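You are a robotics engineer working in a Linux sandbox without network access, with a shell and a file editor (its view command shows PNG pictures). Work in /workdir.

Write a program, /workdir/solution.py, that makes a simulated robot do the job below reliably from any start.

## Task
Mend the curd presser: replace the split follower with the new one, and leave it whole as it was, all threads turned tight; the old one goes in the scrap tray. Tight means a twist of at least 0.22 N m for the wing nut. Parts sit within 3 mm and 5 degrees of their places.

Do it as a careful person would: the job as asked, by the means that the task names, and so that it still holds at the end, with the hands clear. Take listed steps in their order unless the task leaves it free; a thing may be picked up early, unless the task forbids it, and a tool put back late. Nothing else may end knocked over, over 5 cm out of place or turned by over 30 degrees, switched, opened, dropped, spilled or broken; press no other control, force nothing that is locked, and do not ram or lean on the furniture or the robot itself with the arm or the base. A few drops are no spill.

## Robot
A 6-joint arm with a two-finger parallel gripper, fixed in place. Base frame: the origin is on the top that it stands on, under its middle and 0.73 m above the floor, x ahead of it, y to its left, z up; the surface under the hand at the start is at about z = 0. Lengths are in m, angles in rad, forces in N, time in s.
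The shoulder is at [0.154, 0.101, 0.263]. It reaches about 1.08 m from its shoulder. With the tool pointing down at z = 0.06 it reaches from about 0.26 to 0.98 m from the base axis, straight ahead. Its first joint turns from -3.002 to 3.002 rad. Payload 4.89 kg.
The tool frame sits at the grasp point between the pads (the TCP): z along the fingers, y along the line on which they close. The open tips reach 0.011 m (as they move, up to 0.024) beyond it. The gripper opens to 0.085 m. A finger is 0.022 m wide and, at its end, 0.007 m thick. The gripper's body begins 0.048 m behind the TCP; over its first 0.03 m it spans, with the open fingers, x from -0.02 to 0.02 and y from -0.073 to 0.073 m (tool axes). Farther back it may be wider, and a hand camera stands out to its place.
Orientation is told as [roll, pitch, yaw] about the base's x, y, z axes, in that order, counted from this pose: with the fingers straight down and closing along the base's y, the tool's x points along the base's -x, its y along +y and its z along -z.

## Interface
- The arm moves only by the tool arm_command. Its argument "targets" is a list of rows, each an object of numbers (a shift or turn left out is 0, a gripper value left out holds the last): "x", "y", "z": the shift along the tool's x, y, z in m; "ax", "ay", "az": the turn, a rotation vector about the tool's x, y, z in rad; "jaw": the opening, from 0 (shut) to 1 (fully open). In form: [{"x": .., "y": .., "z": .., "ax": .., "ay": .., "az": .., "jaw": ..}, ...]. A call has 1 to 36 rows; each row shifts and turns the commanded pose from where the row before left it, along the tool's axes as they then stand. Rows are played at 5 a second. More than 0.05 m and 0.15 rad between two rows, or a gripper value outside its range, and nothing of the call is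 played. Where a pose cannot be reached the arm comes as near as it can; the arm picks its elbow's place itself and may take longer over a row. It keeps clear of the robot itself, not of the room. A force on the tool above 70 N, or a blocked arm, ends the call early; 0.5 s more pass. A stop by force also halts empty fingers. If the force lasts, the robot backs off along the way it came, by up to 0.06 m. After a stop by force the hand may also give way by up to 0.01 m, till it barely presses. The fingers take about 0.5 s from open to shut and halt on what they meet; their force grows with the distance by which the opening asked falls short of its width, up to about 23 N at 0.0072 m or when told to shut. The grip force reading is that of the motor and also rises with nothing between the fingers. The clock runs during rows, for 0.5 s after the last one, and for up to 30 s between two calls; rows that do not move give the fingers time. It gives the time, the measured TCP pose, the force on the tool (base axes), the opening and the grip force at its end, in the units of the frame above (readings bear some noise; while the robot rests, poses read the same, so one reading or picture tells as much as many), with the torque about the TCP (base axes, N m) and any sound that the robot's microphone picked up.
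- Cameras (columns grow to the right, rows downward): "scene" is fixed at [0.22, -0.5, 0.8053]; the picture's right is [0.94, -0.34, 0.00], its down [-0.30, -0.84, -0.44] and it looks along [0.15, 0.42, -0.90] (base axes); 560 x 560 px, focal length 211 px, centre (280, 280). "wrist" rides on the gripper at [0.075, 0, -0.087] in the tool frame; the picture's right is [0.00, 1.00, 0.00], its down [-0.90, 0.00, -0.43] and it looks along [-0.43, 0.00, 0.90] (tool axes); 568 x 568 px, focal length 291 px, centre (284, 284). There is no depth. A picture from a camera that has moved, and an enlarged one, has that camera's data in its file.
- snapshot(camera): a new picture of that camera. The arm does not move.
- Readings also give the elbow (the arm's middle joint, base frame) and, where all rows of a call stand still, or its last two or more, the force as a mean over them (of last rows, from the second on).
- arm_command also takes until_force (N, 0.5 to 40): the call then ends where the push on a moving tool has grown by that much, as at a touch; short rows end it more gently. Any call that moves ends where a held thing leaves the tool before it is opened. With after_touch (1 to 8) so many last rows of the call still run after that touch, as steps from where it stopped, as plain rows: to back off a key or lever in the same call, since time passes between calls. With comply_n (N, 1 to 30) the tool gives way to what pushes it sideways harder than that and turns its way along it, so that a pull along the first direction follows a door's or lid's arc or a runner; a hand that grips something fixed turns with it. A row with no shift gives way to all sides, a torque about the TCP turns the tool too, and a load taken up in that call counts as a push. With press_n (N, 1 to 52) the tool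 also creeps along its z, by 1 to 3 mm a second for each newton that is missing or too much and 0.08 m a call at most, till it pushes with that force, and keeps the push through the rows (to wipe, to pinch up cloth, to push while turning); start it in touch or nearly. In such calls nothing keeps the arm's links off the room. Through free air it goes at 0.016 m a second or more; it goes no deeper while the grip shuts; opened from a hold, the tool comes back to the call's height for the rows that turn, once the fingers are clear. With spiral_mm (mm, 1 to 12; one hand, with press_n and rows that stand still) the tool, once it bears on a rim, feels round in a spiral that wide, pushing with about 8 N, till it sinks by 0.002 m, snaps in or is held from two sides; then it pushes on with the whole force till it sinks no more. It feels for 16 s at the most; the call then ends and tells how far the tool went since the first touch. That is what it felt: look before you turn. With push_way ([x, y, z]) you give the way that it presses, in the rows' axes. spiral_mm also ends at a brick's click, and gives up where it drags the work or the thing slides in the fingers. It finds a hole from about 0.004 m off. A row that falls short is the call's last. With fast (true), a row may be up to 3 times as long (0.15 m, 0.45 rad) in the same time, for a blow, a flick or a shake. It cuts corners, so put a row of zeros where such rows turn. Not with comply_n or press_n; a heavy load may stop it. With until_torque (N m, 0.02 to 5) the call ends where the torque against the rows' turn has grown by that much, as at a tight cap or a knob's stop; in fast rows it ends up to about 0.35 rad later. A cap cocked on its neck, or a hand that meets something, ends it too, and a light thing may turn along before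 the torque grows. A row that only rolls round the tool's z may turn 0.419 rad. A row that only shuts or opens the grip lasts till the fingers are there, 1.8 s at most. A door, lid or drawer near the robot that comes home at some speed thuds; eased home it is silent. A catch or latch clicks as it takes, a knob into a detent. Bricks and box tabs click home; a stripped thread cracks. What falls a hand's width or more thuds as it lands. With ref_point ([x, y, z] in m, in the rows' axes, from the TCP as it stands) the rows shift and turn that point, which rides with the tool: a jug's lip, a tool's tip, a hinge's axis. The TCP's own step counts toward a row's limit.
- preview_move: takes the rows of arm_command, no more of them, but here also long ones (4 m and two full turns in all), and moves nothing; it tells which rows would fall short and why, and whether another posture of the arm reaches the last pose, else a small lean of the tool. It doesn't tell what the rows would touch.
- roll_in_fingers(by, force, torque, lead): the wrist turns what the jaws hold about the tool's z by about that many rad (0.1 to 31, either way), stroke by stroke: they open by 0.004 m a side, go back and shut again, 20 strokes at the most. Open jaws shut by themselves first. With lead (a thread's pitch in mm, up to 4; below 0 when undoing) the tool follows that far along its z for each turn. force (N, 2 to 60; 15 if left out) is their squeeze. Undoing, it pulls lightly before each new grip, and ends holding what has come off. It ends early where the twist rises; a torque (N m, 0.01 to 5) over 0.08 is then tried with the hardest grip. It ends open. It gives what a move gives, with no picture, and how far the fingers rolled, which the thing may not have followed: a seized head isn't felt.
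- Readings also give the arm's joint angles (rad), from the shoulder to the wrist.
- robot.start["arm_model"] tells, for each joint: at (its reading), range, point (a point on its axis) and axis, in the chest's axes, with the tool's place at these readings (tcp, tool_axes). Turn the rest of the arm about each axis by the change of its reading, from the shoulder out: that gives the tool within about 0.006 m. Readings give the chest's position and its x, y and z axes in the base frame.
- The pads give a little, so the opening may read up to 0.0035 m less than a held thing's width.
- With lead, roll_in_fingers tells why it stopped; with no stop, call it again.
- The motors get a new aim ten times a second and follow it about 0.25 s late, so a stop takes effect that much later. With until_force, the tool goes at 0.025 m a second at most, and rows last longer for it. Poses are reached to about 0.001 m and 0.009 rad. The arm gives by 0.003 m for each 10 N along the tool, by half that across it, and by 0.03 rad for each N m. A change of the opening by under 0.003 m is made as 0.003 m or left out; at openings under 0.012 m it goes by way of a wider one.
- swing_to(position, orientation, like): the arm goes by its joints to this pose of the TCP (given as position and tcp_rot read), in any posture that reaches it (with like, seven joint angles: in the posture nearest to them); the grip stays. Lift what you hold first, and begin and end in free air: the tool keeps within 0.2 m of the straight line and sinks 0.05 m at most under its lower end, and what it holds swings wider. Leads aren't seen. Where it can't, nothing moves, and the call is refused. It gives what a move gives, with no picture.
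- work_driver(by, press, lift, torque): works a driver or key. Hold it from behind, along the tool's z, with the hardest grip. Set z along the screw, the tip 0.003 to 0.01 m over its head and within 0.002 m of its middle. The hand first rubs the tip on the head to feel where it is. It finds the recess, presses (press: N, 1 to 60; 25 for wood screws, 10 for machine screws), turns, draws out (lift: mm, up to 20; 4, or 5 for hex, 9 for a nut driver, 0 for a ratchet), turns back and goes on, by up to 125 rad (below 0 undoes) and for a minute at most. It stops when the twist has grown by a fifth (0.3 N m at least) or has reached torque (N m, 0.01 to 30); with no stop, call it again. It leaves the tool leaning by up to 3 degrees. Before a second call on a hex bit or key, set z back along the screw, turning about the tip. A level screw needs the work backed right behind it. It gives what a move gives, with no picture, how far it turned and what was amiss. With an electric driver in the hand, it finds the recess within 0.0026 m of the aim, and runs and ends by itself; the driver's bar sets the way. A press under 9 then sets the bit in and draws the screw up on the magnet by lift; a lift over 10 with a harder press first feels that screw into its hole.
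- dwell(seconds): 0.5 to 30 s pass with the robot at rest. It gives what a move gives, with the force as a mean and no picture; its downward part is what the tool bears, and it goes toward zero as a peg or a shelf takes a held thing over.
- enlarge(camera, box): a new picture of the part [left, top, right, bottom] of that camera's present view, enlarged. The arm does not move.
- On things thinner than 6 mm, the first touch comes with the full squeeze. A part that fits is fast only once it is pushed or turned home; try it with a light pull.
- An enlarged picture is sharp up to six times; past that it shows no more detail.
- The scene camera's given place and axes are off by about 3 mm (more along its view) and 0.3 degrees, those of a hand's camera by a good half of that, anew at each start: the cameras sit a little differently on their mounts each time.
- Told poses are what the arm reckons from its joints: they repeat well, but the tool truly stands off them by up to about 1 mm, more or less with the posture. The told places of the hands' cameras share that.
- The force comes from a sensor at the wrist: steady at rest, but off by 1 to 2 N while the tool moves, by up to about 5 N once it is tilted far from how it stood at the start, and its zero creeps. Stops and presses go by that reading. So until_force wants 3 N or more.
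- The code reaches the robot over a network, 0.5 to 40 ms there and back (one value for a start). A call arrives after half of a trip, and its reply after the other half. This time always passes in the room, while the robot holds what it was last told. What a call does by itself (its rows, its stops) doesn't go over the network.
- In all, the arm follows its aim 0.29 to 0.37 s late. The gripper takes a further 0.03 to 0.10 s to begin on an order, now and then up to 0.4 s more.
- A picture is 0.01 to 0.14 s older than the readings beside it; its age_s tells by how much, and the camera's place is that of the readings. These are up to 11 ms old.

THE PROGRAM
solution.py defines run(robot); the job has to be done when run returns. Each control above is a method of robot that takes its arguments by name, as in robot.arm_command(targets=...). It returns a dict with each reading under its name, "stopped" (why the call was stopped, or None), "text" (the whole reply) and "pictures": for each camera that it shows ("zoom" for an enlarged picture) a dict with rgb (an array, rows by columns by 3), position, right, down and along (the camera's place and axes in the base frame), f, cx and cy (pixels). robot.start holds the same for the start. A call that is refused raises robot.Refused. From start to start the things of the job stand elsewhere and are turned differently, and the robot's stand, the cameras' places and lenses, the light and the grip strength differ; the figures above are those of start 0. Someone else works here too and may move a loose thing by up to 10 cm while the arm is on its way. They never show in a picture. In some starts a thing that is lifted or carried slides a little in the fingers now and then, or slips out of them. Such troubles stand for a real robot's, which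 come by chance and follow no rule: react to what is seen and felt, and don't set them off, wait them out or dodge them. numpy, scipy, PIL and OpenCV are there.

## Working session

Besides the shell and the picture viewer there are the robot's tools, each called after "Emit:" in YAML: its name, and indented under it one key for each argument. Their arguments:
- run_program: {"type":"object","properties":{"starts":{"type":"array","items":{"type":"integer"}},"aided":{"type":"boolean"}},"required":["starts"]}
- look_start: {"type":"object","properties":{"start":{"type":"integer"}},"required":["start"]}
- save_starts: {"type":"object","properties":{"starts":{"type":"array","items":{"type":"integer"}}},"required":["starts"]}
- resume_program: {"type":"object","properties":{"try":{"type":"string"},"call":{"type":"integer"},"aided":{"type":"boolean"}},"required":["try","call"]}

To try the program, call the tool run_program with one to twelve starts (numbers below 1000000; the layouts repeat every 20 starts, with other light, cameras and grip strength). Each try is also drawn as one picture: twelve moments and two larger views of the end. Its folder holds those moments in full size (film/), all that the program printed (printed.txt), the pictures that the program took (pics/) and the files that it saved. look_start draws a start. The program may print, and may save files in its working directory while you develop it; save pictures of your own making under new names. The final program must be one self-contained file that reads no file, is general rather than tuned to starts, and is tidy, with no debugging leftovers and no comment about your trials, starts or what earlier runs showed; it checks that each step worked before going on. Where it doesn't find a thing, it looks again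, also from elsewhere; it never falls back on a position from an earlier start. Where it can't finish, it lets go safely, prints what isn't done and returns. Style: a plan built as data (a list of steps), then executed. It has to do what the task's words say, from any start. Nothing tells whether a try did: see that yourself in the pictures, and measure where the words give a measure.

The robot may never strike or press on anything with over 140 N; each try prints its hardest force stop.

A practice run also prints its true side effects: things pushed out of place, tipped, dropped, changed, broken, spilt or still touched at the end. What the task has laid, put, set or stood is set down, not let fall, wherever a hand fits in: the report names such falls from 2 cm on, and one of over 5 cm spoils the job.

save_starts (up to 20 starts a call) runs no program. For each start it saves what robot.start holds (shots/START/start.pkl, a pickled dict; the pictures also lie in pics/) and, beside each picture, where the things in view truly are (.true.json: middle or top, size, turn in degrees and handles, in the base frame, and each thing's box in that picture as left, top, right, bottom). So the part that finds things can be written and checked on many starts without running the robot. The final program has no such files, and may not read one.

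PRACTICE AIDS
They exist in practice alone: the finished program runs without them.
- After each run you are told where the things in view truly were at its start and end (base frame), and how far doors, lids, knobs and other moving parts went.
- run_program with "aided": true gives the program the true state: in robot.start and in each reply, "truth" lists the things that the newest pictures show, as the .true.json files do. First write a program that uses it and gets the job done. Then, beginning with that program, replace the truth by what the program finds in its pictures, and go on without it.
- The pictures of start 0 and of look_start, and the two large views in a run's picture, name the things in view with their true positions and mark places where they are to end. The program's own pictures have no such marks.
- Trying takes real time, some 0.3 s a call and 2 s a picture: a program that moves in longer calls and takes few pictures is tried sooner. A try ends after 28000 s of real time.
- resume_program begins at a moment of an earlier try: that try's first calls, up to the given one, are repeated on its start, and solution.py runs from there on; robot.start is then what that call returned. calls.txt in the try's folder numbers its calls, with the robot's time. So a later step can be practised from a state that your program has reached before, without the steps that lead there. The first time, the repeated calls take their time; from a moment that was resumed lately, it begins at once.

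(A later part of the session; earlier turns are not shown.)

```bash
cd /workdir && cat dev/p2_seek.py dev/p3_arm.py
```

```text
# ---------------------------------------------------------------------------------- colours

def ramp(values, low, high):
    return np.clip((values - low) / (high - low), 0, 1)


def warmth(rgb):
    return (rgb[..., 0] - rgb[..., 2]) / (rgb.sum(axis=-1) + 30)


def redness(rgb):
    return (rgb[..., 0] - rgb[..., 1]) / (rgb.sum(axis=-1) + 30)


def red(rgb):
    return ramp(redness(rgb), 0.24, 0.36)


def brown(rgb):
    """How much a colour is like wood or brass, as against the blue bench and the red tray."""
    return ramp(warmth(rgb), 0.04, 0.14) * (1 - red(rgb))


def look_up(image, pixels, outside=0.0):
    columns, rows = np.moveaxis(np.rint(np.clip(pixels, -1, 1e4)).astype(int), -1, 0)
    inside = (columns >= 0) & (columns < image.shape[1]) & (rows >= 0) & (rows < image.shape[0])
    return np.where(inside, image[rows * inside, columns * inside], outside)


def lattice(centre, radius, step):
    line = np.arange(-radius, radius + step / 2, step)
    x, y = np.meshgrid(centre[0] + line, centre[1] + line)
    return np.stack([x, y, np.zeros_like(x)], axis=-1)


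class Kind:
    """What a thing looks like.

    `period` is the turn after which it looks the same (0: round), `margin` the band of ground
    that should show round it, and `toppled` holds the tips and rolls at which it can lie.
    """

    def __init__(self, shape, colour, period, margin, toppled=(), coloured=None, by_colour=False):
        self.shape, self.colour, self.period, self.margin = shape, colour, period, margin
        self.by_colour = by_colour
        self.reaches = margin * np.array([0.6, 0.4, 0.2, 0.1])
        self.rests = [np.eye(4)] + [self.lying(*angles) for angles in toppled]
        mixes = np.random.default_rng(0)
        self.inner = np.concatenate([
            mixes.dirichlet(np.full(len(solid), 1.5 / len(solid)), 24) @ solid
            for solid in (coloured or shape).solids])

    def lying(self, tip, roll):
        pose = turn(y=math.radians(roll)) @ turn(x=math.radians(tip))
        corners = apply(pose, self.shape.corners())
        return shift(*-corners.mean(axis=0)[:2], -corners[:, 2].min()) @ pose

    def surround(self, rest):
        """Evenly spaced points on the ground round the thing, when it lies in the pose `rest`."""
        corners = apply(rest, self.shape.corners())
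        ways = circle(1, 0, 72)
        ring = corners[np.argmax(corners @ ways.T, axis=0)] + self.margin * ways
        ring[:, 2] = corners[:, 2].min()
        ring = np.concatenate([ring, ring[:1]])
        way = np.cumsum(np.linalg.norm(np.diff(ring, axis=0, prepend=ring[:1]), axis=1))
        stops = np.linspace(0, way[-1], 48, endpoint=False)
        return np.stack([np.interp(stops, way, column) for column in ring.T], axis=1)

    def places(self, centre, radius):
        """Points on the bench round `centre`, close enough together to find the thing."""
        return lattice(centre, radius, self.margin / 3).reshape(-1, 3)

    def spread(self, across, turned):
        """How far a thing that stands on a known level may be off its guessed pose."""
        return across, across, 0, 0, 0, turned


PRESSER_KIND = Kind(PRESSER, brown, PI, 0.025, coloured=BAR.at(shift(z=BAR_FOOT)) + both_ends(
    block(0.050, 0.150, 0, BOARD_EDGE).at(shift(0.090))))
TRAY_KIND = Kind(TRAY, red, PI, 0.012, by_colour=True, coloured=both_ends(
    block(0.004, 0.130, 0.02, 0.028).at(shift(0.080))
    + block(0.150, 0.004, 0.02, 0.028).at(shift(y=0.070))))
FOLLOWER_KIND = Kind(FOLLOWER, brown, 0, 0.012, toppled=[(121, 0)])
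BAR_KIND = Kind(BAR, brown, PI, 0.012, toppled=[(90, 0)])
NUT_KIND = Kind(NUT, brown, PI, 0.007, toppled=[(125, 0), (92, 19), (92, -19)])


def best_places(kind, places, rest, score, least, count):
    """The poses among `places` with the highest `score(turned rest)`, well apart from each other."""
    period = kind.period if upright(rest) else 2 * PI
    yaws = np.arange(0, period, PI / 18) if period else [0.0]
    scores = np.array([score(turn(z=yaw)) for yaw in yaws])
    found = []
    while len(found) < count and scores.size and scores.max() > least:
        row, column = np.unravel_index(scores.argmax(), scores.shape)
        found.append(level(places[column], yaws[row]) @ rest)
        alike = np.abs(wrap(np.subtract(yaws, yaws[row]))) < PI / 2 if period > PI else slice(None)
        scores[alike] *= np.linalg.norm(places - places[column], axis=1) > 3 * kind.margin
    return found


def seek(view, kind, places, rest=np.eye(4), count=5):
    """The likeliest poses of a thing among `places`, by its colour and that of the ground."""
    likeness = view.paint(kind.colour(view.smooth), 0.5)
    inner, outer = apply(rest, kind.inner), kind.surround(rest)

    def share(points):
        return look_up(likeness, view.project(places[:, None] + points), 0.5).mean(axis=1)

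    def score(turned):
        return share(apply(turned, inner)) * (1 - share(apply(turned, outer)))

    near = cv2.dilate(likeness, np.ones((7, 7), np.uint8))
    places = places[look_up(near, view.project(places + [0, 0, np.median(inner[:, 2])])) > 0.6]
    places = places[share(outer[::4]) < 0.7]
    return best_places(kind, places, rest, score, 0.45, count)


def seek_edges(view, kind, places, rest, count=2):
    """The likeliest poses of a thing among a few `places`, by its edges alone."""
    middle = places.mean(axis=0)
    across, down = (cv2.Sobel(view.tone, cv2.CV_32F, *order) / 8 for order in ((1, 0), (0, 1)))
    field = ((down - 1j * across) ** 2).sum(axis=2)      # its angle is twice the edge's
    field *= view.paint(ramp(np.abs(field) ** 0.5, 0.015, 0.05), 0) / (np.abs(field) + 1e-9)
    blur = kind.margin / 7 * view.scale(middle)
    field = gaussian_filter(field, blur)

    def score(turned):
        pose = shift(*middle) @ turned @ rest
        points, ways = kind.shape.visible(apply(inverse(pose), view.eye))
        pixels = view.project(apply(pose, points))
        _, few = np.unique(pixels // (2.5 * blur), axis=0, return_index=True)
        ways = view.project(apply(pose, points + MM * ways))[few] - pixels[few]
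        ways = np.exp(2j * np.arctan2(ways[:, 1], ways[:, 0]))
        found = look_up(field, view.project(places[:, None] + apply(turned @ rest, points[few])))
        lengthwise = (ways / ways.sum()).real > 0
        return np.minimum(*((found / ways).real @ group / max(1, group.sum())
                            for group in (lengthwise, ~lengthwise)))

    return best_places(kind, places, rest, score, 0.02, count)


def sight(view, kind, places, taken=()):
    """A thing's support and pose among `places`, but not at a `taken` pose."""
    seekers = [seek, seek_edges] if len(places) < 5000 else [seek]
    guesses, again = itertools.tee(
        pose for seeker in seekers for rest in kind.rests for pose in seeker(view, kind, places, rest)
        if all(np.linalg.norm((pose - other)[:3, 3]) > 0.018 for other in taken))
    view = view.tinted(kind.colour) if kind.by_colour else view
    found = best_fit(view, kind.shape, guesses, kind.spread(kind.margin, 0.2), kind.reaches)
    return or_propped(found, view, kind, again)


def or_propped(found, view, kind, guesses):
    """What was found, or a much better fit of the thing propped up on something near a guess."""
    if found[0] > SURE or len(kind.rests) == 1:
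        return found
    spread = [kind.margin] * 3 + [0.2] * 3
    grade, pose = best_fit(view, kind.shape, guesses, spread, [kind.margin, *kind.reaches])
    sound = grade > max(BELIEVED, found[0]) + 0.1 and apply(pose, kind.shape.corners())[:, 2].min() > -0.01
    return (grade, pose) if sound else found


class Ground:
    """A map of the bare bench round a place, from one picture; x and y follow `frame`."""

    STEP = 0.005

    def __init__(self, view, frame, radius):
        self.frame, self.radius = frame, radius
        self.cells = lattice((0, 0), radius, self.STEP)
        blurred = cv2.GaussianBlur(view.rgb, (0, 0), 2.0)
        pixels = view.project(apply(frame, self.cells))
        warm = look_up(view.paint(warmth(blurred), np.nan), pixels, np.nan)
        light = look_up(blurred.sum(axis=-1), pixels)
        warm -= np.nanpercentile(warm, 30)
        light /= np.median(light[np.abs(warm) < 0.03])
        burnt_out = look_up(blurred[..., 0], pixels) > 225
        self.bare = (warm < np.where(light > 1.7, 0.07, 0.12)) & (light > 0.3) & ~burnt_out

    def mark(self, pose, radius, bare):
        place = apply(inverse(self.frame), pose[:3, 3])
        self.bare[np.linalg.norm((self.cells - place)[..., :2], axis=-1) < radius] = bare

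    def room(self, points):
        """How far each point, given in the map's frame, is from all that is not bare."""
        distances = distance_transform_edt(self.bare) * self.STEP
        return look_up(distances, (points[..., :2] + self.radius) / self.STEP)


# ---------------------------------------------------------------------------------- the arm

TRAVEL = 0.26            # with the TCP this high, the hand and its load clear the presser
LOOKOUT = 0.36           # and this high, all else on the bench
TWIST_LIMIT = 2.85       # the last joint is kept within this angle
WRIST = shift(z=0.242)   # where the last two joints' axes cross, in the hand's frame
LEANS = (-0.79, 1.05)    # how far the hand can lean about its y with its fingertips on the bench


class Slipped(Exception):
    """What the fingers held has left them."""


class Arm:
    """Moves the hand, whose frame sits at the TCP with z up and x away from the camera."""

    def __init__(self, robot):
        self.robot = robot
        self.loaded = False
        self.read(robot.start)
        self.aim = self.hand
        model = robot.start["arm_model"]
        self.base = np.add(robot.start["chest position"], model["point"][0])[:2]
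        self.offset = np.subtract(model["tcp"], model["point"][0]) @ model["axis"][1]
        self.mount = inverse(self.hand) @ told_camera(robot.start["pictures"]["wrist"])

    def read(self, reply):
        self.hand = shift(*reply["position"])
        self.hand[:3, :3] = Rotation.from_euler("xyz", reply["tcp_rot"]).as_matrix()
        self.gap = reply["finger_gap"]
        self.joints = list(reply["joint angles"])
        self.torque = reply["torque"][2]
        if self.loaded and self.gap < 2 * MM:
            self.loaded = False
            self.aim = self.hand
            raise Slipped()

    def pause(self):
        self.read(self.robot.dwell(seconds=0.5))

    def radius(self, pose):
        return float(np.linalg.norm(pose[:2, 3] - self.base))

    def bearing(self, pose):
        """The first joint's angle with the hand at this pose."""
        x, y = pose[:2, 3] - self.base
        return math.atan2(y, x) - math.asin(self.offset / max(self.radius(pose), 0.2))

    def twist(self, pose):
        """The last joint's angle with the hand at this pose."""
        return wrap(self.joints[-1] + self.bearing(pose) - self.bearing(self.hand)
                    - heading(pose) + heading(self.hand))

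    def easy(self, position, yaw=0.0, period=0):
        """The level hand at a position, turned to a like yaw that twists the wrist least."""
        twist = self.twist(level(position, yaw))
        return level(position, yaw + twist - (wrap(twist, period) if period else 0))

    def suits(self, hand):
        """Whether the hand at this pose leaves the joints some way to go."""
        return abs(self.twist(hand)) < TWIST_LIMIT and 0.32 < self.radius(hand @ WRIST) < 0.84

    def elbows(self, hand):
        """Points along the links that carry the hand at this pose."""
        end = hand @ WRIST
        across = turn(z=self.bearing(end))[:3, 1]
        link = np.cross(across, hand[:3, 2])
        bend = end[:3, 3] - 0.1 * link / np.linalg.norm(link)
        return np.concatenate([np.linspace(end[:3, 3], bend, 3),
                               np.linspace(bend, bend - 0.13 * across, 4)])

    def clears(self, hand, opening, points):
        """Whether the hand at this pose, and its links, keep off the bench and the points."""
        elbows = self.elbows(hand)
        if elbows[:, 2].min() < 0.08 or (np.linalg.norm(points[:, None] - elbows, axis=2) < 0.07).any():
            return False
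        return not whole_hand(opening).meets(apply(inverse(hand), points), 2 * MM)

    def rows(self, start, goal, step, angle=0.14):
        """Rows along the straight line, turning the way round that the wrist allows."""
        yaw = (wrap(self.bearing(goal) - self.bearing(start))
               - self.twist(goal) + self.twist(start))
        leans = [Rotation.from_matrix((turn(z=-heading(pose)) @ pose)[:3, :3]).as_rotvec()
                 for pose in (start, goal)]
        way = goal[:3, 3] - start[:3, 3]
        count = max(1, math.ceil(np.linalg.norm(way) / step),
                    math.ceil((abs(yaw) + np.linalg.norm(leans[1] - leans[0])) / angle))
        poses = [level(start[:3, 3] + part * way, heading(start) + part * yaw)
                 @ turn(*(leans[0] + part * (leans[1] - leans[0])))
                 for part in np.linspace(0, 1, count + 1)]
        return [as_row(inverse(a) @ b) for a, b in zip(poses, poses[1:])]

    def play(self, rows, **options):
        """Plays rows; tells whether they ran to their end."""
        for done in range(0, len(rows), 36):
            batch = rows[done:done + 36]
            reply = self.robot.arm_command(targets=batch, **options)
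            self.read(reply)
            if reply["stopped"] or "out of reach" in reply["text"]:
                self.aim = self.hand
                return False
            for row in batch:
                self.aim = self.aim @ from_row(row)
        return True

    def reaches(self, *poses):
        """Whether the arm can go along straight lines through these poses."""
        legs = zip((self.aim,) + poses, poses)
        rows = [row for start, goal in legs for row in self.rows(start, goal, 1.0, 1.0)]
        return "fall short" not in self.robot.preview_move(targets=rows)["text"]

    def gets_down(self, *poses):
        """Whether the arm can go over the first of these poses, and then through all of them."""
        over = at_height(poses[0], max(TRAVEL, poses[0][2, 3]))
        return self.reaches(flat(over), over, *poses)

    def move(self, goal):
        if not self.play(self.rows(self.aim, goal, 0.025 if self.loaded else 0.04)):
            self.pause()
            raise Trouble("the arm was stopped on its way")

    def rise(self, z):
        if self.aim[2, 3] < z - MM:
            self.move(at_height(self.aim, z))

    def travel(self, goal):
        """Goes to a pose, over the top of things unless it is close by."""
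        if apart(self.aim, goal) > 0.025 or abs(self.twist(goal) - self.twist(self.aim)) > 0.5:
            self.rise(TRAVEL)
            over = at_height(goal, max(TRAVEL, goal[2, 3]))
            for route in ([over], [flat(self.aim), flat(over), over]):
                if self.reaches(*route):
                    for pose in route:
                        self.move(pose)
                    break
            else:
                self.swing(at_height(goal, max(LOOKOUT, goal[2, 3])))
        if not np.allclose(self.aim, goal, atol=1e-5):
            self.move(goal)

    def swing(self, goal):
        self.rise(LOOKOUT)
        angles = Rotation.from_matrix(goal[:3, :3]).as_euler("xyz")
        like = [self.bearing(goal)] + self.joints[1:-1] + [self.twist(goal)]
        try:
            reply = self.robot.swing_to(position=goal[:3, 3].tolist(), orientation=angles.tolist(),
                                        like=[float(angle) for angle in like])
        except self.robot.Refused:
            raise Trouble("the arm cannot get there") from None
        self.read(reply)
        self.aim = self.hand if reply["stopped"] else goal
        if reply["stopped"]:
            self.pause()
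            raise Trouble("the arm was stopped on its way")

    def settle(self, goal, slack=0.9 * MM):
        """Goes to a pose close by, and trims it while the readings show it off by over `slack`."""
        self.move(goal)
        for _ in range(4):
            off = goal[:3, 3] - self.hand[:3, 3]
            lean = Rotation.from_matrix(self.hand[:3, :3].T @ goal[:3, :3]).as_rotvec()
            askew = np.linalg.norm(lean) > 0.014
            if np.linalg.norm(off * [1, 1, 0.6]) < slack and not askew:
                break
            self.aim = shift(*-0.6 * off) @ goal @ turn(*-0.7 * askew * lean)
            self.move(goal)

    def feel(self, goal, force, step):
        """Goes to a pose till it meets something; tells whether it did."""
        start = self.aim
        if self.play(self.rows(start, goal, step), until_force=force):
            return False
        self.pause()
        way = goal[:3, 3] - start[:3, 3]
        self.aim = shift(*way * (way @ (self.hand - goal)[:3, 3]) / (way @ way)) @ goal
        return True

    def jaws(self, opening):
        self.loaded = False
        self.play([{"jaw": opening}])


def as_row(motion):
    """A motion along the hand's axes as a row along the tool's."""
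    numbers = np.append(motion[:3, 3], Rotation.from_matrix(motion[:3, :3]).as_rotvec())
    return {name: float(sign * number) for (name, sign), number in zip(ROW_AXES.items(), numbers)}


def from_row(row):
    return nudge([sign * row.get(name, 0.0) for name, sign in ROW_AXES.items()])


ROW_AXES = {"x": -1, "y": 1, "z": -1, "ax": -1, "ay": 1, "az": -1}
```

```bash
cd /workdir && sed -n 1,420p dev/p4_job.py
```

```text
# ---------------------------------------------------------------------------------- the job

SNUG = 0.12              # N m: a nut that takes this much has stopped running freely
TIGHT = 0.50             # N m: well over the 0.22 asked for
FIRM = 0.75              # N m: no nut is forced beyond this
BACK = shift(z=0.045)    # from a grip to where the open fingers are clear of the part


class Part:
    """A loose part: how it is gripped, where it belongs in the presser and where it is."""

    def __init__(self, kind, grip, pinches, width, jaw, home=None, mouth=None):
        self.kind, self.shape = kind, kind.shape
        self.grip = grip         # the TCP's height over its foot when it is held
        self.look = self.shape.corners()[:, 2].max() + 0.030     # and for a close look
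        self.pinches = pinches   # the points on it at which leaning fingers can take it
        self.width = width
        self.jaw = jaw           # the opening that clears it
        self.home = home         # in the presser's frame
        self.mouth = mouth       # the height at which its foot meets what it goes on or in
        self.pose = None
        self.hold = None         # in the hand's frame
        self.angle = 0.0         # a nut's heading, followed through all its turns
        self.seat_angle = 0.0    # and the one at which it is back on its seat

    def corners(self):
        return apply(self.pose, self.shape.corners())

    def middle(self):
        return self.corners().mean(axis=0)

    def count(self, about=0.0):
        """Brings a nut's angle up to date with its pose, after a turn of about this much."""
        self.angle += about + wrap(heading(self.pose) - self.angle - about, PI)


def turn_to_seat(z):
    """The turn that takes a nut from this height down to its seat."""
    return 2 * PI * (NUT_SEAT - z) / PITCH


def wing_nut(x):
    return Part(NUT_KIND, 0.026, [0.013 * UP], 0.018, 0.6, shift(x, 0, NUT_SEAT), STUD_TOP)


def cross_bar():
    pinches = [(x, 0, 0.010) for x in np.linspace(-0.09, 0.09, 7)]
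    return Part(BAR_KIND, 0.025, pinches, 0.036, 0.75, shift(z=BAR_FOOT), STUD_TOP)


def follower():
    return Part(FOLLOWER_KIND, 0.056, [0.045 * UP], 0.036, 0.75, shift(z=CURD_TOP), MOULD_TOP)


def within(shape, pose, points):
    """Which of the points lie over or under a box-like shape."""
    return (np.abs(apply(inverse(pose), points)) < shape.corners().max(axis=0))[:, :2].all(axis=1)


def righting(hold):
    """The hand's lean about its y at which a part with this hold is most upright."""
    return float(np.clip(-math.atan2(hold[0, 2], hold[2, 2]), *LEANS))


class Job:
    """The steps of the plan, and what they share."""

    def __init__(self, robot):
        self.robot = robot
        self.arm = Arm(robot)
        self.presser = None
        self.front = 1           # the presser's side, along its y, with the most bare bench
        self.load = None
        self.tray = Part(TRAY_KIND, 0, [], 0, 1.0)
        self.parts = {"near nut": wing_nut(-STUD_X), "far nut": wing_nut(STUD_X),
                      "cross bar": cross_bar(), "split follower": follower(),
                      "new follower": follower()}

    # Looking

    def look(self, at=None, behind=Shape()):
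        """A picture of the hand's camera, enlarged round the points `at` if they are given."""
        arm = self.arm
        arm.pause()
        camera = arm.hand @ arm.mount
        whole = View(self.robot.start["pictures"]["wrist"], camera)
        picture = self.picture("wrist", whole, at)
        return View(picture, camera, gripper(arm.gap).at(arm.hand) + behind)

    def picture(self, name, whole, at):
        size = min(whole.rgb.shape[:2])
        if at is not None:
            pixels = whole.project(at)
            side = max(size / 5, 1.5 * np.ptp(pixels, axis=0).max())
            if side < 0.8 * size:
                middle = (pixels.min(axis=0) + pixels.max(axis=0)) / 2
                left, top = (int(n) for n in np.clip(middle - side / 2, 0, size - side - 1))
                box = [left, top, left + int(side), top + int(side)]
                return self.robot.enlarge(camera=name, box=box)["pictures"]["zoom"]
        return self.robot.snapshot(camera=name)["pictures"][name]

    def scene(self):
        return View(self.robot.snapshot(camera="scene")["pictures"]["scene"])

    def lookouts(self, centre, height, spacing):
        """Pictures from over a place, then from all round it, as far as the arm gets."""
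        stations = [(0.0, 0.0, height, 0.0)] + [(0.0, 0.0, LOOKOUT, yaw) for yaw in (PI / 2, -PI / 2)]
        stations += [(x, y, LOOKOUT, 0.0) for x, y, _ in circle(spacing, 0, 6)]
        for x, y, z, yaw in stations:
            hand = self.arm.easy((centre[0] + x, centre[1] + y, z)) @ turn(z=yaw)
            if 0.3 < self.arm.radius(hand) < 0.9:
                try:
                    self.arm.rise(z if x or y else TRAVEL)
                    self.arm.travel(hand)
                except Trouble:
                    continue
                yield self.look()

    def seated(self, part):
        """Whether a part stands on its studs or in the mould."""
        return (upright(part.pose) and part.pose[2, 3] > 0.05
                and apart(part.pose, self.presser @ part.home) < 6 * MM)

    def others(self, part):
        return [other for other in self.parts.values() if other is not part and other.pose is not None]

    def obstacles(self, part, floor):
        """Points on all that is known to stand over the height `floor`, but for one part."""
        things = [(BOARD + STUDS + MOULD, self.presser)] + [
            (other.shape, other.pose) for other in self.others(part) + [self.tray]]
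        top = lattice((0, 0), 0.115, 0.01).reshape(-1, 3) + BOARD_TOP * UP
        points = np.concatenate([apply(pose, shape.edges[:, 0]) for shape, pose in things]
                                + [apply(self.presser, top[within(BOARD, np.eye(4), top)])])
        return points[points[:, 2] > floor + 3 * MM]

    def screen(self, part):
        """The solids on the presser that may stand between the camera and a part."""
        shapes = [other.shape.at(other.pose) for other in self.others(part)
                  if self.seated(other) and not self.seated(part)]
        return sum(shapes, (STUDS + MOULD_WALL).at(self.presser))

    def search(self, view, part, centre, radius, dismissed=()):
        """A part's support and pose near a point on the bench, in the tray or on the presser."""
        places = part.kind.places(centre, radius)
        if part is not self.tray:
            if self.tray.pose is not None:
                places[within(TRAY, self.tray.pose, places), 2] = TRAY_FLOOR
            on_board = within(BOARD, self.presser, places)
            places[on_board, 2] = NUT_SEAT if centre[2] > BAR_FOOT else BOARD_TOP
            places = places if part.kind is NUT_KIND else places[~on_board]
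        taken = [other.pose for other in self.others(part) if other.kind.colour is part.kind.colour]
        return sight(view, part.kind, places, taken + list(dismissed))

    def leads(self, view, part, centre, dismissed):
        """Supports and poses for a part: on its seat, in the whole view, on the presser enlarged."""
        if part.home is not None:
            seat = self.seat(part)
            taken = any(self.seated(other) and other.kind is part.kind and apart(other.pose, seat) < 0.02
                        for other in self.others(part))
            if not taken and apart(seat, shift(*centre)) < 0.12 and view.shows(seat[None, :3, 3])[0]:
                yield SURE, seat
        for radius in (0.03, 0.16, 0.45):
            yield self.search(view, part, centre, radius, dismissed)
        if part.kind is NUT_KIND:
            tiles = [(0.06 * i, 0.05 * j, BOARD_TOP) for i, j in QUADRANTS]
            for tile in apply(self.presser, tiles + [(-0.06, 0, NUT_SEAT), (0.06, 0, NUT_SEAT)]):
                if view.shows(tile[None])[0]:
                    close = self.look(tile + circle(0.065, 0, 8), self.screen(part))
                    yield self.search(close, part, tile, 0.07, dismissed)

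    def find(self, part):
        """Looks for a part round where it was last seen; gives the picture that shows it."""
        last = self.presser if part.pose is None else part.pose
        centre = last[:3, 3] * [1, 1, 0]
        for view in self.lookouts(centre, TRAVEL, 0.25):
            dismissed = []
            for grade, pose in self.leads(view, part, centre, dismissed):
                if grade > LIKELY:
                    part.pose = pose
                    if part is self.tray or self.view_at(part, pose) and (
                            np.linalg.norm((part.pose - last)[:3, 3]) < 0.01 or self.confirm(part)):
                        return view
                    dismissed.append(pose)
        raise Trouble("it is nowhere to be seen")

    def confirm(self, part):
        """Whether a part shows at the same place from another side, as a likeness does not."""
        arm = self.arm
        here, middle = arm.aim, part.middle()
        hands = [arm.easy((*middle[:2], LOOKOUT)) @ turn(z=k * PI / 4) for k in range(-3, 4)]
        hand = max(hands, key=lambda each: apart(each @ arm.mount, here @ arm.mount))
        with contextlib.suppress(Trouble):
            arm.rise(LOOKOUT)
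            arm.travel(hand)
            if self.view_at(part, part.pose) and np.linalg.norm(part.middle() - middle) < 0.015:
                return True
        arm.travel(here)
        return False

    def view_at(self, part, guess, spread=None):
        """Takes an enlarged picture of a part; tells whether it is near the guessed pose.

        With a `spread` the part can only be as far from the guess as that allows.
        """
        kind = part.kind
        view = self.look(apply(guess, part.shape.corners()), self.screen(part))
        turns = range(20) if kind is NUT_KIND and upright(guess) else [0]
        guesses = [guess @ turn(z=wrap(k * PI / 20, PI)) for k in turns]
        found = best_fit(view, part.shape, guesses, spread or kind.spread(3 * MM, 0.2),
                         0.65 * kind.reaches)
        if found[0] < SURE and spread is None:
            found = max(or_propped(found, view, kind, [guess]),
                        self.search(view, part, guess[:3, 3], 3 * kind.margin), key=first)
        if found[0] > BELIEVED:
            part.pose = found[1]
        return found[0] > BELIEVED

    def over(self, part, pose, height):
        """The level hand this high over a part's pose, ready to grip it."""
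        yaw = heading(pose if part.kind.period else self.presser)
        return self.arm.easy(pose[:3, 3] + height * UP, yaw, PI)

    # Finding the work

    def survey(self):
        """Finds the presser, the tray and the new follower, and calibrates the hand's camera."""
        self.arm.jaws(1.0)
        views = self.measure_presser()
        for name, part in self.parts.items():
            if name != "new follower":
                part.pose = self.presser @ part.home
        for part in (self.tray, self.parts["new follower"]):
            for view in views:
                grade, pose = self.search(view, part, self.presser[:3, 3], 0.5)
                if grade > BELIEVED:
                    part.pose = pose
                    break
            else:
                self.find(part)
        ground = Ground(views[0], self.presser, 0.35)
        self.front = 1 if ground.cells[ground.bare][:, 1].mean() > 0 else -1

    def presser_leads(self):
        """Poses at which the presser may be, from ever more pictures."""
        pictures = self.robot.start["pictures"]
        places = PRESSER_KIND.places(self.arm.base, 0.95)
        for view in (View(pictures["scene"]), View(pictures["wrist"])):
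            yield from seek(view, PRESSER_KIND, places, count=1)
        for view in self.lookouts(self.robot.start["position"], LOOKOUT, 0.35):
            for each in (view, self.scene()):
                yield from seek(each, PRESSER_KIND, places, count=1)

    def measure_presser(self):
        arm = self.arm
        for lead in self.presser_leads():
            if not 0.3 < arm.radius(lead) < 0.9:
                continue
            arm.rise(LOOKOUT)
            arm.travel(arm.easy(lead[:3, 3] + LOOKOUT * UP, heading(lead), PI))
            views = [self.look()]
            grade, pose = sight(views[0], PRESSER_KIND, PRESSER_KIND.places(lead[:2, 3], 0.12))
            if grade < LIKELY - 0.1:
                continue
            hand = arm.easy(pose[:3, 3] + TRAVEL * UP)
            for yaw in (-0.75 * PI, -0.25 * PI, 0.25 * PI, 0.75 * PI):
                arm.travel(hand @ turn(z=yaw))
                views.append(self.look())
            grade, pose, correction = calibrate(views[1:], pose)
            if grade > LIKELY:
                for view in views:
                    view.camera = view.told @ correction
                arm.mount = arm.mount @ correction
                self.presser = arm.easy(pose[:3, 3], heading(pose), PI)
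                return views
        raise Trouble("the presser is nowhere to be seen")

    def free_places(self, part):
        """Places on the bare bench beside the presser where a part can be laid, the best first."""
        arm = self.arm
        half = part.shape.corners()[:, 0].max() - 0.02
        line = np.linspace([-half, 0, 0], [half, 0, 0], 9)
        for along, side in ((0.1, self.front), (-0.1, self.front), (0.0, -self.front)):
            arm.travel(self.presser @ shift(along, 0.08 * side, LOOKOUT + 0.06))
            held = part.shape.at(arm.hand @ part.hold) if arm.loaded else Shape()
            ground = Ground(self.look(behind=held), self.presser, 0.55)
            for other in self.others(part):
                ground.mark(other.pose, 0.025, False)
            spots = ground.cells[::2, ::2].reshape(-1, 3)
            spots = spots[(side * spots[:, 1] > 0.16) & (np.abs(spots).max(axis=1) < 0.42)]
            room = ground.room(spots[:, None] + line).min(axis=1)
            cost = np.linalg.norm(spots * [0.7, 1, 0], axis=1) - 6 * np.minimum(room, 0.075)
            spots = spots[[index for index in np.argsort(cost) if room[index] > 0.04]]
            while len(spots):
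                yield self.over(part, self.presser @ shift(*spots[0]), 0.0)
                spots = spots[np.linalg.norm(spots - spots[0], axis=1) > 0.035]

    def free_place(self, part, hands, yaws=(0,)):
        """A free place, turned so that there is room for these hands, given in its frame."""
        arm = self.arm
        obstacles = self.obstacles(part, 0.0)

        def serves(hand):
            return (arm.suits(hand) and self.has_room(hand, part.jaw, obstacles)
                    and arm.gets_down(hand, hand @ BACK, at_height(hand @ BACK, TRAVEL)))

        for place in self.free_places(part):
            for yaw in yaws:
                if all(serves(place @ turn(z=yaw) @ hand) for hand in hands):
                    return place @ turn(z=yaw)
        raise Trouble("there is no free place on the bench")

    # Taking and putting

    def approach(self, part):
        """Finds a part again and brings the open hand as close over it as it can get."""
        arm = self.arm
        arm.jaws(part.jaw)
        for _ in range(6):
            view = None if self.seated(part) else self.find(part)
            if self.seated(part):
                arm.travel(self.over(part, part.pose, part.look))
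            else:
                hand = self.roomy_grip(part, view)
                while not self.can_descend(part, hand):
                    if hand[2, 3] > TRAVEL:
                        return
                    hand = shift(z=0.03) @ hand
                self.descend(hand)
            if self.view_at(part, part.pose):
                return
            part.pose = at_height(part.pose, 0.0)
        raise Trouble("it does not show where it should be")

    def descend(self, hand):
        """Goes over a pose and down to it, backing off from anything that is in the way."""
        arm = self.arm
        arm.travel(at_height(hand, max(TRAVEL, hand[2, 3])))
        met = arm.feel(hand, 8, 5 * MM)
        if met:
            arm.move(shift(z=0.02) @ arm.aim)
        return not met

    def has_room(self, hand, opening, obstacles):
        """Whether the hand with this opening can come straight down to this pose."""
        return all(self.arm.clears(at_height(hand, z), opening, obstacles)
                   for z in np.arange(hand[2, 3], TRAVEL, 0.02))

    def can_descend(self, part, hand, *further):
        """Whether the open hand can come down to this pose at a loose part."""
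        obstacles = self.obstacles(part, part.corners()[:, 2].min())
        return self.has_room(hand, part.jaw, obstacles) and self.arm.gets_down(hand, *further)

    def roomy_grip(self, part, view):
        """The hand over a loose part, turned to where camera and knuckles have room."""
        arm = self.arm
        ground = Ground(view, level(part.pose[:3, 3] * [1, 1, 0], 0), 0.25)
        for point in np.linspace(-1, 1, 11) * max(0, part.shape.corners()[:, 0].max() - 0.05):
            ground.mark(part.pose @ shift(point), 0.075, True)
        over = (*part.middle()[:2], part.corners()[:, 2].max() + 0.030)
        period = part.kind.period if upright(part.pose) else 0
        hand = arm.easy(over, heading(part.pose), period)
        hands = [hand @ turn(z=yaw) for yaw in np.arange(0, 2 * PI, period or PI / 8)]
        down = shift(z=part.grip - part.look)

        def demerit(choice):
            bulk = apply(turn(z=heading(choice)), [(-0.08, 0, 0), (0, 0.05, 0), (0, -0.05, 0)])
            return 0.005 * abs(arm.twist(choice)) - min(ground.room(bulk).min(), 0.05)

        hands = sorted((each for each in hands if abs(arm.twist(each)) < TWIST_LIMIT), key=demerit)
        return next((each for each in hands if self.can_descend(part, down @ each)), hands[0])

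    def holds(self, part):
        return abs(self.arm.gap - part.width) < 4 * MM

    def grasp(self, part):
        """Closes the fingers on a part, wherever and however it lies by now."""
        arm = self.arm
        for _ in range(8):
            self.approach(part)
            askew = wrap(heading(part.pose) - heading(arm.aim), PI) if part.kind.period else 0
            hand = level(apply(part.pose, part.grip * UP), heading(arm.aim) + askew)
            if not (self.seated(part) or upright(part.pose) and self.can_descend(part, hand)):
                self.free(part)
                continue
            above = shift(z=part.look - part.grip) @ hand
            if self.seated(part) or not arm.feel(above, 8, 5 * MM):
                arm.settle(above)
                if not arm.feel(hand, 6, 4 * MM):
                    arm.settle(hand)
                    arm.jaws(0.0)
                    if self.holds(part):
                        part.hold = shift(z=-part.grip)
                        self.load, arm.loaded = part, True
                        return
                    arm.jaws(part.jaw)
            arm.rise(max(above[2, 3], arm.aim[2, 3] + 0.01))
        raise Trouble("the fingers do not get hold of it")

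    def free(self, part):
        """Gets a toppled or hemmed-in part nearer to standing on the free bench."""
        on_edge = part.kind is BAR_KIND and tilt(part.pose) > PI / 4
        for remedy in (self.drag, self.rescue) if on_edge else (self.rescue, self.drag):
            self.arm.rise(TRAVEL)
            if remedy(part):
                break
        self.arm.rise(TRAVEL)

    def drag(self, part):
        """Draws a part into the open with the shut fingertips, which lays a bar on its face.

        Tells whether there was room to try it.
        """
        arm = self.arm
        corners, middle = part.corners(), part.middle()
        obstacles = self.obstacles(part, corners[:, 2].min())
        ways = apply(turn(z=heading(part.pose) + PI / 2),
                     circle(0.045, 0, 2 if part.kind is BAR_KIND else 12))
        way = max(ways, key=lambda each: cdist([middle + each, middle + each / 2], obstacles).min(1).sum())
```

```bash
cd /workdir && sed -n '421,$p' dev/p4_job.py
```

```text
        top = (*middle[:2], corners[:, 2].max() + tip_reach(0) + 5 * MM)
        for yaw in np.arange(0, 2 * PI, PI / 2):
            hand = level(top, math.atan2(-way[1], -way[0]) + yaw)
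            low = shift(z=-0.02) @ hand
            path = (hand, low, shift(*way) @ low)
            if (arm.suits(hand) and all(self.has_room(pose, 0.0, obstacles) for pose in path[::2])
                    and arm.gets_down(*path)):
                arm.jaws(0.0)
                if self.descend(hand) and arm.feel(low, 3, MM):
                    arm.play(arm.rows(arm.aim, shift(*way) @ arm.aim, 3 * MM), press_n=4)
                    arm.aim = flat(arm.hand)
                    part.pose = shift(*way) @ part.pose
                return True
        return False

    def leaning_grips(self, part):
        """Hands that can take a toppled or hemmed-in part, those that right it best first."""
        corners = part.corners()
        floor = corners[:, 2].min()
        long = part.kind is BAR_KIND
        square = heading(part.pose if long or upright(part.pose) else part.pose @ turn(y=-PI / 2))
        choices = []
        for pinch, yaw, lean, aside in itertools.product(
                apply(part.pose, part.pinches), np.arange(0, 2 * PI, PI if long else PI / 8),
                np.linspace(LEANS[0], -LEANS[0], 7), np.linspace(-0.01, 0.01, 5)):
            corner = np.clip(FINGER_HALF * lean / -LEANS[0] + aside, -FINGER_HALF, FINGER_HALF)
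            low = floor + 1.2 * MM + FINGER_HALF * abs(math.sin(lean)) - corner * math.sin(lean)
            tips = level((*pinch[:2], max(low, pinch[2] - 0.015)), square + yaw) @ turn(y=lean)
            width = min(np.ptp(corners @ tips[:3, 1]), 0.042)
            hand = tips @ shift(-corner, 0, tip_reach(width))
            hold = inverse(hand) @ part.pose
            demerit = (tilt(turn(y=righting(hold)) @ hold) + 0.5 * abs(wrap(yaw, PI / 2))
                       + 20 * abs(aside) + 0.1 * abs(lean) + 0.02 * abs(self.arm.twist(hand))
                       + 3 * np.linalg.norm(pinch - part.middle()))
            choices.append((demerit, hand))
        return [hand for _, hand in sorted(choices, key=first)]

    def rescue(self, part):
        """Takes a part with a leaning hand to the free bench; tells whether that worked.

        If the grip cannot right it, it is laid down so that the best grip has room next time.
        """
        arm = self.arm
        floor = part.corners()[:, 2].min()
        obstacles = np.concatenate([self.obstacles(part, floor),
                                    apply(part.pose, part.shape.edges[:, 0])])
        grips = self.leaning_grips(part)
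        hand = next((each for each in grips if arm.suits(each) and arm.clears(each, part.jaw, obstacles)
                     and self.can_descend(part, each @ BACK, each)), None)
        if hand is None:
            return False
        part.hold = inverse(hand) @ part.pose
        lean = righting(part.hold)
        if tilt(turn(y=lean) @ part.hold) < 0.5:
            hands = [self.stance(part, lean)]
        else:
            lie = inverse(level((*part.middle()[:2], floor), heading(hand)))
            hands = [lie @ hand, lie @ grips[0]]
        yaws = (0, PI) if part.kind is BAR_KIND else (PI / 2, -PI / 2, 0, PI)
        aside = self.free_place(part, hands, yaws) @ hands[0]
        if not self.descend(hand @ BACK):
            return False
        arm.settle(hand @ BACK)
        arm.feel(hand, 5, 3 * MM)
        arm.jaws(0.0)
        caught = arm.gap > 0.008
        if caught:
            self.load, arm.loaded = part, True
            arm.move(arm.aim @ BACK)
            self.set_down(aside)
        else:
            arm.jaws(part.jaw)
        arm.move(arm.aim @ BACK)
        return caught

    def stance(self, part, lean):
        """The hand with this lean, in the frame of the place on which the held part rests."""
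        corners = apply(turn(y=lean) @ part.hold, part.shape.corners())
        return shift(*-corners.mean(axis=0)[:2], max(-corners[:, 2].min(), 0.02)) @ turn(y=lean)

    def set_down(self, hand):
        """Lowers the held part at this pose of the hand till it touches, and lets go of it."""
        self.arm.travel(shift(z=0.025) @ hand)
        if not self.arm.feel(at_height(hand, 0.01), 4, 1.5 * MM):
            raise Trouble("the bench is not felt under it")
        self.release()

    def take(self, part):
        """Lifts a part straight up, clear of what it sat on or in."""
        arm = self.arm
        for _ in range(3):
            self.grasp(part)
            start = arm.aim
            clear = part.mouth + 6 * MM if self.seated(part) else part.pose[2, 3] + 0.01
            if not arm.feel(at_height(start, clear + part.grip), 9, 3 * MM):
                return
            arm.move(start)
            self.release()
            if part.kind is NUT_KIND and self.seated(part):
                self.spin(part, 2 * PI)
            arm.rise(part.pose[2, 3] + part.look)
        raise Trouble("it does not come free")

    def release(self):
        part, self.load = self.load, None
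        part.pose = self.arm.hand @ part.hold
        self.arm.jaws(part.jaw)

    def check_hold(self, part):
        """Measures how a part sits in the fingers; tells whether it could be made out."""
        arm = self.arm
        view = self.look(apply(arm.hand @ part.hold, part.shape.corners()))
        slides = [(0, 0, 0, 0, 0, 0)] + [
            sign * np.array(six) for six in ((5 * MM, 0, 0, 0, 0, 0), (0, 0, 0, 0, 0.15, 0))
            for sign in (1, -1)]
        guesses = [arm.hand @ nudge(six) @ part.hold for six in slides]
        spin = {NUT_KIND: 0.2, BAR_KIND: 0.02, FOLLOWER_KIND: 0}[part.kind]
        grade, pose = best_fit(view, part.shape, guesses, (3 * MM, MM, 3 * MM, 0.01, 0.06, spin),
                               0.65 * part.kind.reaches, arm.hand)
        if grade > LIKELY:
            part.hold = inverse(arm.hand) @ pose
        return grade > LIKELY

    def lower(self, part, target, mouth, entry=np.eye(4)):
        """Lowers the held part to a pose; tells whether it came to rest there.

        From the height `mouth` down it may meet something; `entry` shifts it at that height.
        """
        arm = self.arm
        target = self.over(part, target, 0)
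        arm.travel(at_height(target, mouth + 0.015) @ inverse(part.hold))
        self.check_hold(part)
        arm.settle(entry @ at_height(target, mouth + 0.005) @ inverse(part.hold),
                   0.5 * MM if mouth == STUD_TOP else MM)
        met = arm.feel(shift(z=-0.008) @ target @ inverse(part.hold), 4, 1.5 * MM)
        return met and (arm.hand @ part.hold)[2, 3] < target[2, 3] + 4 * MM

    def carry(self, part, target, mouth, entries=(np.eye(4),) * 3):
        """Takes a part to the pose that `target()` gives and sets it down there."""
        arm = self.arm
        for _ in range(8):
            try:
                self.take(part)
                for entry in entries:
                    pose = target()
                    if self.lower(part, pose, mouth, entry):
                        break
                    arm.rise(mouth + part.grip + 0.01)
                else:
                    raise Trouble("it does not go into its place")
                self.release()
            except Slipped:
                print("  it slipped from the fingers")
                part.pose = at_height(flat(arm.hand), 0.0)
                self.load = None
                arm.rise(TRAVEL)
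                continue
            arm.move(at_height(arm.aim, pose[2, 3] + part.look))
            if self.view_at(part, pose) and upright(part.pose) and apart(part.pose, pose) < 6 * MM:
                return
        raise Trouble("it does not stay where it is put")

    def lay_aside(self, part):
        place = self.free_place(part, [shift(z=part.grip)])
        self.carry(part, lambda: place, 0.005)

    def scrap(self, part):
        self.find(self.tray)
        self.carry(part, self.tray_floor, TRAY.corners()[:, 2].max())

    def tray_floor(self):
        """The middle of the tray, seen again past the follower in the fingers."""
        arm = self.arm
        for side in (0.07, -0.07):
            arm.travel(self.over(self.load, self.tray.pose, TRAVEL) @ shift(0.06, side))
            view = self.look(behind=FOLLOWER.at(arm.hand @ self.load.hold))
            grade, pose = self.search(view, self.tray, self.tray.pose[:3, 3], 0.2)
            if grade > LIKELY:
                self.tray.pose = pose
                break
        else:
            self.find(self.tray)
        return at_height(self.tray.pose, TRAY_FLOOR)

    def seat(self, part):
        """Where a part comes to rest in the presser; a nut does so on its stud's tip."""
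        return self.presser @ shift(z=THREAD if part.kind is NUT_KIND else 0) @ part.home

    def install(self, part):
        middle = np.eye(4)
        if part.kind is FOLLOWER_KIND:
            middle = shift(*(self.mould() - self.presser)[:3, 3])
        entries = [middle, middle] + [shift(*way) @ middle for way in circle(1.2 * MM, 0, 6)]
        self.carry(part, lambda: self.seat(part), part.mouth, entries)

    def mould(self):
        """Where the empty mould stands; it has a little play on the board."""
        self.arm.travel(self.presser @ shift(z=TRAVEL))
        view = self.look(apply(self.presser, MOULD.corners()), STUDS.at(self.presser))
        grade, pose = best_fit(view, MOULD, [self.presser], (2 * MM, 2 * MM, 0, 0, 0, 0),
                               (3 * MM, 2 * MM, MM))
        if grade < LIKELY:
            raise Trouble("the mould is not in its place")
        return pose

    # Turning the nuts

    def view_nut(self, nut, rise=3 * MM, across=0.5 * MM):
        """Measures the height and the wings' heading of a nut on its stud."""
        if not self.view_at(nut, nut.pose, (across, across, rise, 0, 0, 0.2)):
            raise Trouble("the nut does not show on its stud")
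        nut.count()

    def reach_nut(self, nut, **spreads):
        """Brings the open fingers down round a nut on its stud."""
        arm = self.arm
        arm.jaws(nut.jaw)
        arm.travel(self.over(nut, nut.pose, nut.look))
        self.view_nut(nut, **spreads)
        hand = self.over(nut, nut.pose, nut.grip)
        arm.settle(shift(z=nut.look - nut.grip) @ hand)
        if arm.feel(hand, 6, 4 * MM):
            raise Trouble("something is in the fingers' way")
        arm.settle(hand)

    def roll(self, angle, **options):
        count = math.ceil(abs(angle) / 0.4)
        return self.arm.play([{"az": -angle / count}] * count, **options) if count else True

    def wind_back(self, nut, way):
        """Lines the open fingers up with the wings; gives the turn that is then free."""
        arm = self.arm
        twist = way * arm.twist(level(nut.pose[:3, 3], heading(nut.pose)))
        twist = PI / 2 + 0.6 - (PI / 2 + 0.6 - twist) % PI
        self.roll(arm.twist(arm.aim) - way * twist)
        return twist + PI / 2

    def end_stroke(self, nut, foot, start):
        """Lets go of a nut that has followed the wrist since its twist was `start`."""
        arm = self.arm
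        nut.pose = level((*nut.pose[:2, 3], foot), heading(arm.hand))
        nut.count(start - arm.twist(arm.hand))
        arm.jaws(nut.jaw)

    def spin(self, nut, angle):
        """Turns a nut by strokes, undoing it if the angle is positive; tells if it ran freely."""
        arm = self.arm
        way = math.copysign(1, angle)
        misses = 0
        while way * angle > 0.01:
            stroke = way * min(self.wind_back(nut, way), abs(angle))
            foot = min(nut.pose[2, 3] + stroke * PITCH / (2 * PI), NUT_SEAT + THREAD)
            hand = level((*nut.pose[:2, 3], foot + nut.grip), heading(arm.aim))
            if apart(arm.hand, hand) > 0.8 * MM:
                arm.settle(at_height(hand, arm.aim[2, 3]))
            arm.play([{"jaw": 0.0}, as_row(inverse(arm.aim) @ hand)])
            start = arm.twist(arm.hand)
            free = self.holds(nut) and self.roll(stroke, **({} if way > 0 else {"until_torque": SNUG}))
            if self.holds(nut):
                self.end_stroke(nut, foot, start)
                if not free:
                    return False
                angle -= stroke
            elif misses < 4:
                misses += 1
                self.reach_nut(nut)
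            else:
                raise Trouble("the fingers do not keep hold of the nut")
        return True

    def unscrew(self, nut):
        """Undoes a nut until it rests loose on its stud's tip."""
        self.reach_nut(nut, rise=0, across=2 * MM)
        nut.home = inverse(self.presser) @ level(nut.pose[:3, 3], heading(self.presser))
        self.spin(nut, PI / 2)
        self.view_nut(nut)
        for _ in range(3):
            self.spin(nut, turn_to_seat(nut.pose[2, 3] - THREAD) + PI)
            self.view_nut(nut)
            if nut.pose[2, 3] > NUT_SEAT + THREAD - 1.5 * MM:
                return self.arm.rise(nut.pose[2, 3] + nut.look)
        raise Trouble("the nut does not rise on its thread")

    def run_down(self, nut):
        """Screws a nut down from its stud's tip, counting the turns so that the bar ends level."""
        self.reach_nut(nut)
        nut.seat_angle = nut.angle + turn_to_seat(NUT_SEAT + THREAD)
        for _ in range(6):
            free = self.spin(nut, nut.seat_angle - nut.angle - PI / 6)
            self.view_nut(nut)
            seen = nut.angle + turn_to_seat(nut.pose[2, 3])
            if abs(seen - nut.seat_angle) > 2.5 * PI:
                nut.seat_angle = seen
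            if nut.angle < nut.seat_angle + (0 if free else 2 * PI):
                return self.arm.rise(nut.pose[2, 3] + nut.look)
            if not free:
                self.spin(nut, PI)
                self.view_nut(nut)
        raise Trouble("the nut does not run down its thread")

    def tighten(self, nut):
        """Twists a nut on until it is both tight and down on its seat."""
        self.reach_nut(nut)
        goal = TIGHT
        for _ in range(10):
            torque = self.wring(nut, goal)
            self.view_nut(nut)
            if torque >= FIRM or torque >= TIGHT and nut.angle < nut.seat_angle + 0.1:
                print(f"  it holds {torque:.2f} N m")
                return self.arm.rise(nut.pose[2, 3] + nut.look)
            goal = max(goal, min(torque + 0.08, FIRM))
        raise Trouble("the nut does not come tight")

    def wring(self, nut, goal):
        """Twists a nut by one slow stroke at the most; gives the torque that it then holds."""
        arm = self.arm
        self.wind_back(nut, -1)
        arm.settle(level(nut.pose[:3, 3] + nut.grip * UP, heading(arm.aim)))
        zero, start, torque = arm.torque, arm.twist(arm.hand), 0.0
        arm.jaws(0.0)
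        while torque < goal and arm.twist(arm.aim) < TWIST_LIMIT - 0.15:
            if not arm.play([{"az": 0.025}] * (2 if torque > goal - 0.15 else 5)):
                raise Trouble("the hand is stopped as it turns")
            if arm.torque - zero >= goal:
                arm.pause()
            torque = arm.torque - zero
        self.end_stroke(nut, nut.pose[2, 3], start)
        return torque if torque >= goal else 0.0

    # Finishing

    def inspect(self):
        """Checks that every part of the presser is back in its place."""
        for name in ("cross bar", "near nut", "far nut"):
            part = self.parts[name]
            self.arm.travel(self.over(part, part.pose, part.look))
            if part.kind is NUT_KIND:
                self.view_nut(part)
            elif not self.view_at(part, part.pose, part.kind.spread(2 * MM, 0.05)):
                raise Trouble(f"the {name} does not show in its place")
            if np.linalg.norm((part.pose - self.presser @ part.home)[:3, 3]) > 3 * MM:
                raise Trouble(f"the {name} is out of its place")

    def withdraw(self):
        self.arm.rise(LOOKOUT)

    def give_up(self):
        """Sets down what the fingers hold, opens them and lifts the hand clear."""
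        arm = self.arm

        def put_aside():
            hand = self.stance(self.load, 0.0)
            self.set_down(self.free_place(self.load, [hand]) @ hand)

        steps = [lambda: arm.loaded and put_aside(),
                 lambda: arm.loaded and arm.feel(at_height(arm.aim, 0.01), 4, 2 * MM),
                 lambda: arm.jaws(0.75), lambda: arm.rise(LOOKOUT)]
        for step in steps:
            with contextlib.suppress(Trouble, Slipped, self.robot.Refused):
                step()


PLAN = [
    ("find the presser, the tray and the new follower", Job.survey),
    ("unscrew the near nut", Job.unscrew, "near nut"),
    ("lay the near nut aside", Job.lay_aside, "near nut"),
    ("unscrew the far nut", Job.unscrew, "far nut"),
    ("lay the far nut aside", Job.lay_aside, "far nut"),
    ("lay the cross bar aside", Job.lay_aside, "cross bar"),
    ("put the split follower in the scrap tray", Job.scrap, "split follower"),
    ("put the new follower in the mould", Job.install, "new follower"),
    ("put the cross bar on the studs", Job.install, "cross bar"),
    ("put the far nut on its stud", Job.install, "far nut"),
    ("screw the far nut down", Job.run_down, "far nut"),
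    ("put the near nut on its stud", Job.install, "near nut"),
    ("screw the near nut down", Job.run_down, "near nut"),
    ("tighten the near nut", Job.tighten, "near nut"),
    ("tighten the far nut", Job.tighten, "far nut"),
    ("check the presser", Job.inspect),
    ("lift the hand clear", Job.withdraw),
]


def run(robot):
    job = Job(robot)
    for number, (words, step, *names) in enumerate(PLAN):
        try:
            step(job, *(job.parts[name] for name in names))
        except (Trouble, robot.Refused) as trouble:
            job.give_up()
            print(f"Could not {words}: {trouble}.")
            print("Not done: " + "; ".join(entry[0] for entry in PLAN[number:]) + ".")
            return
        print(f"Done: {words}.")
```

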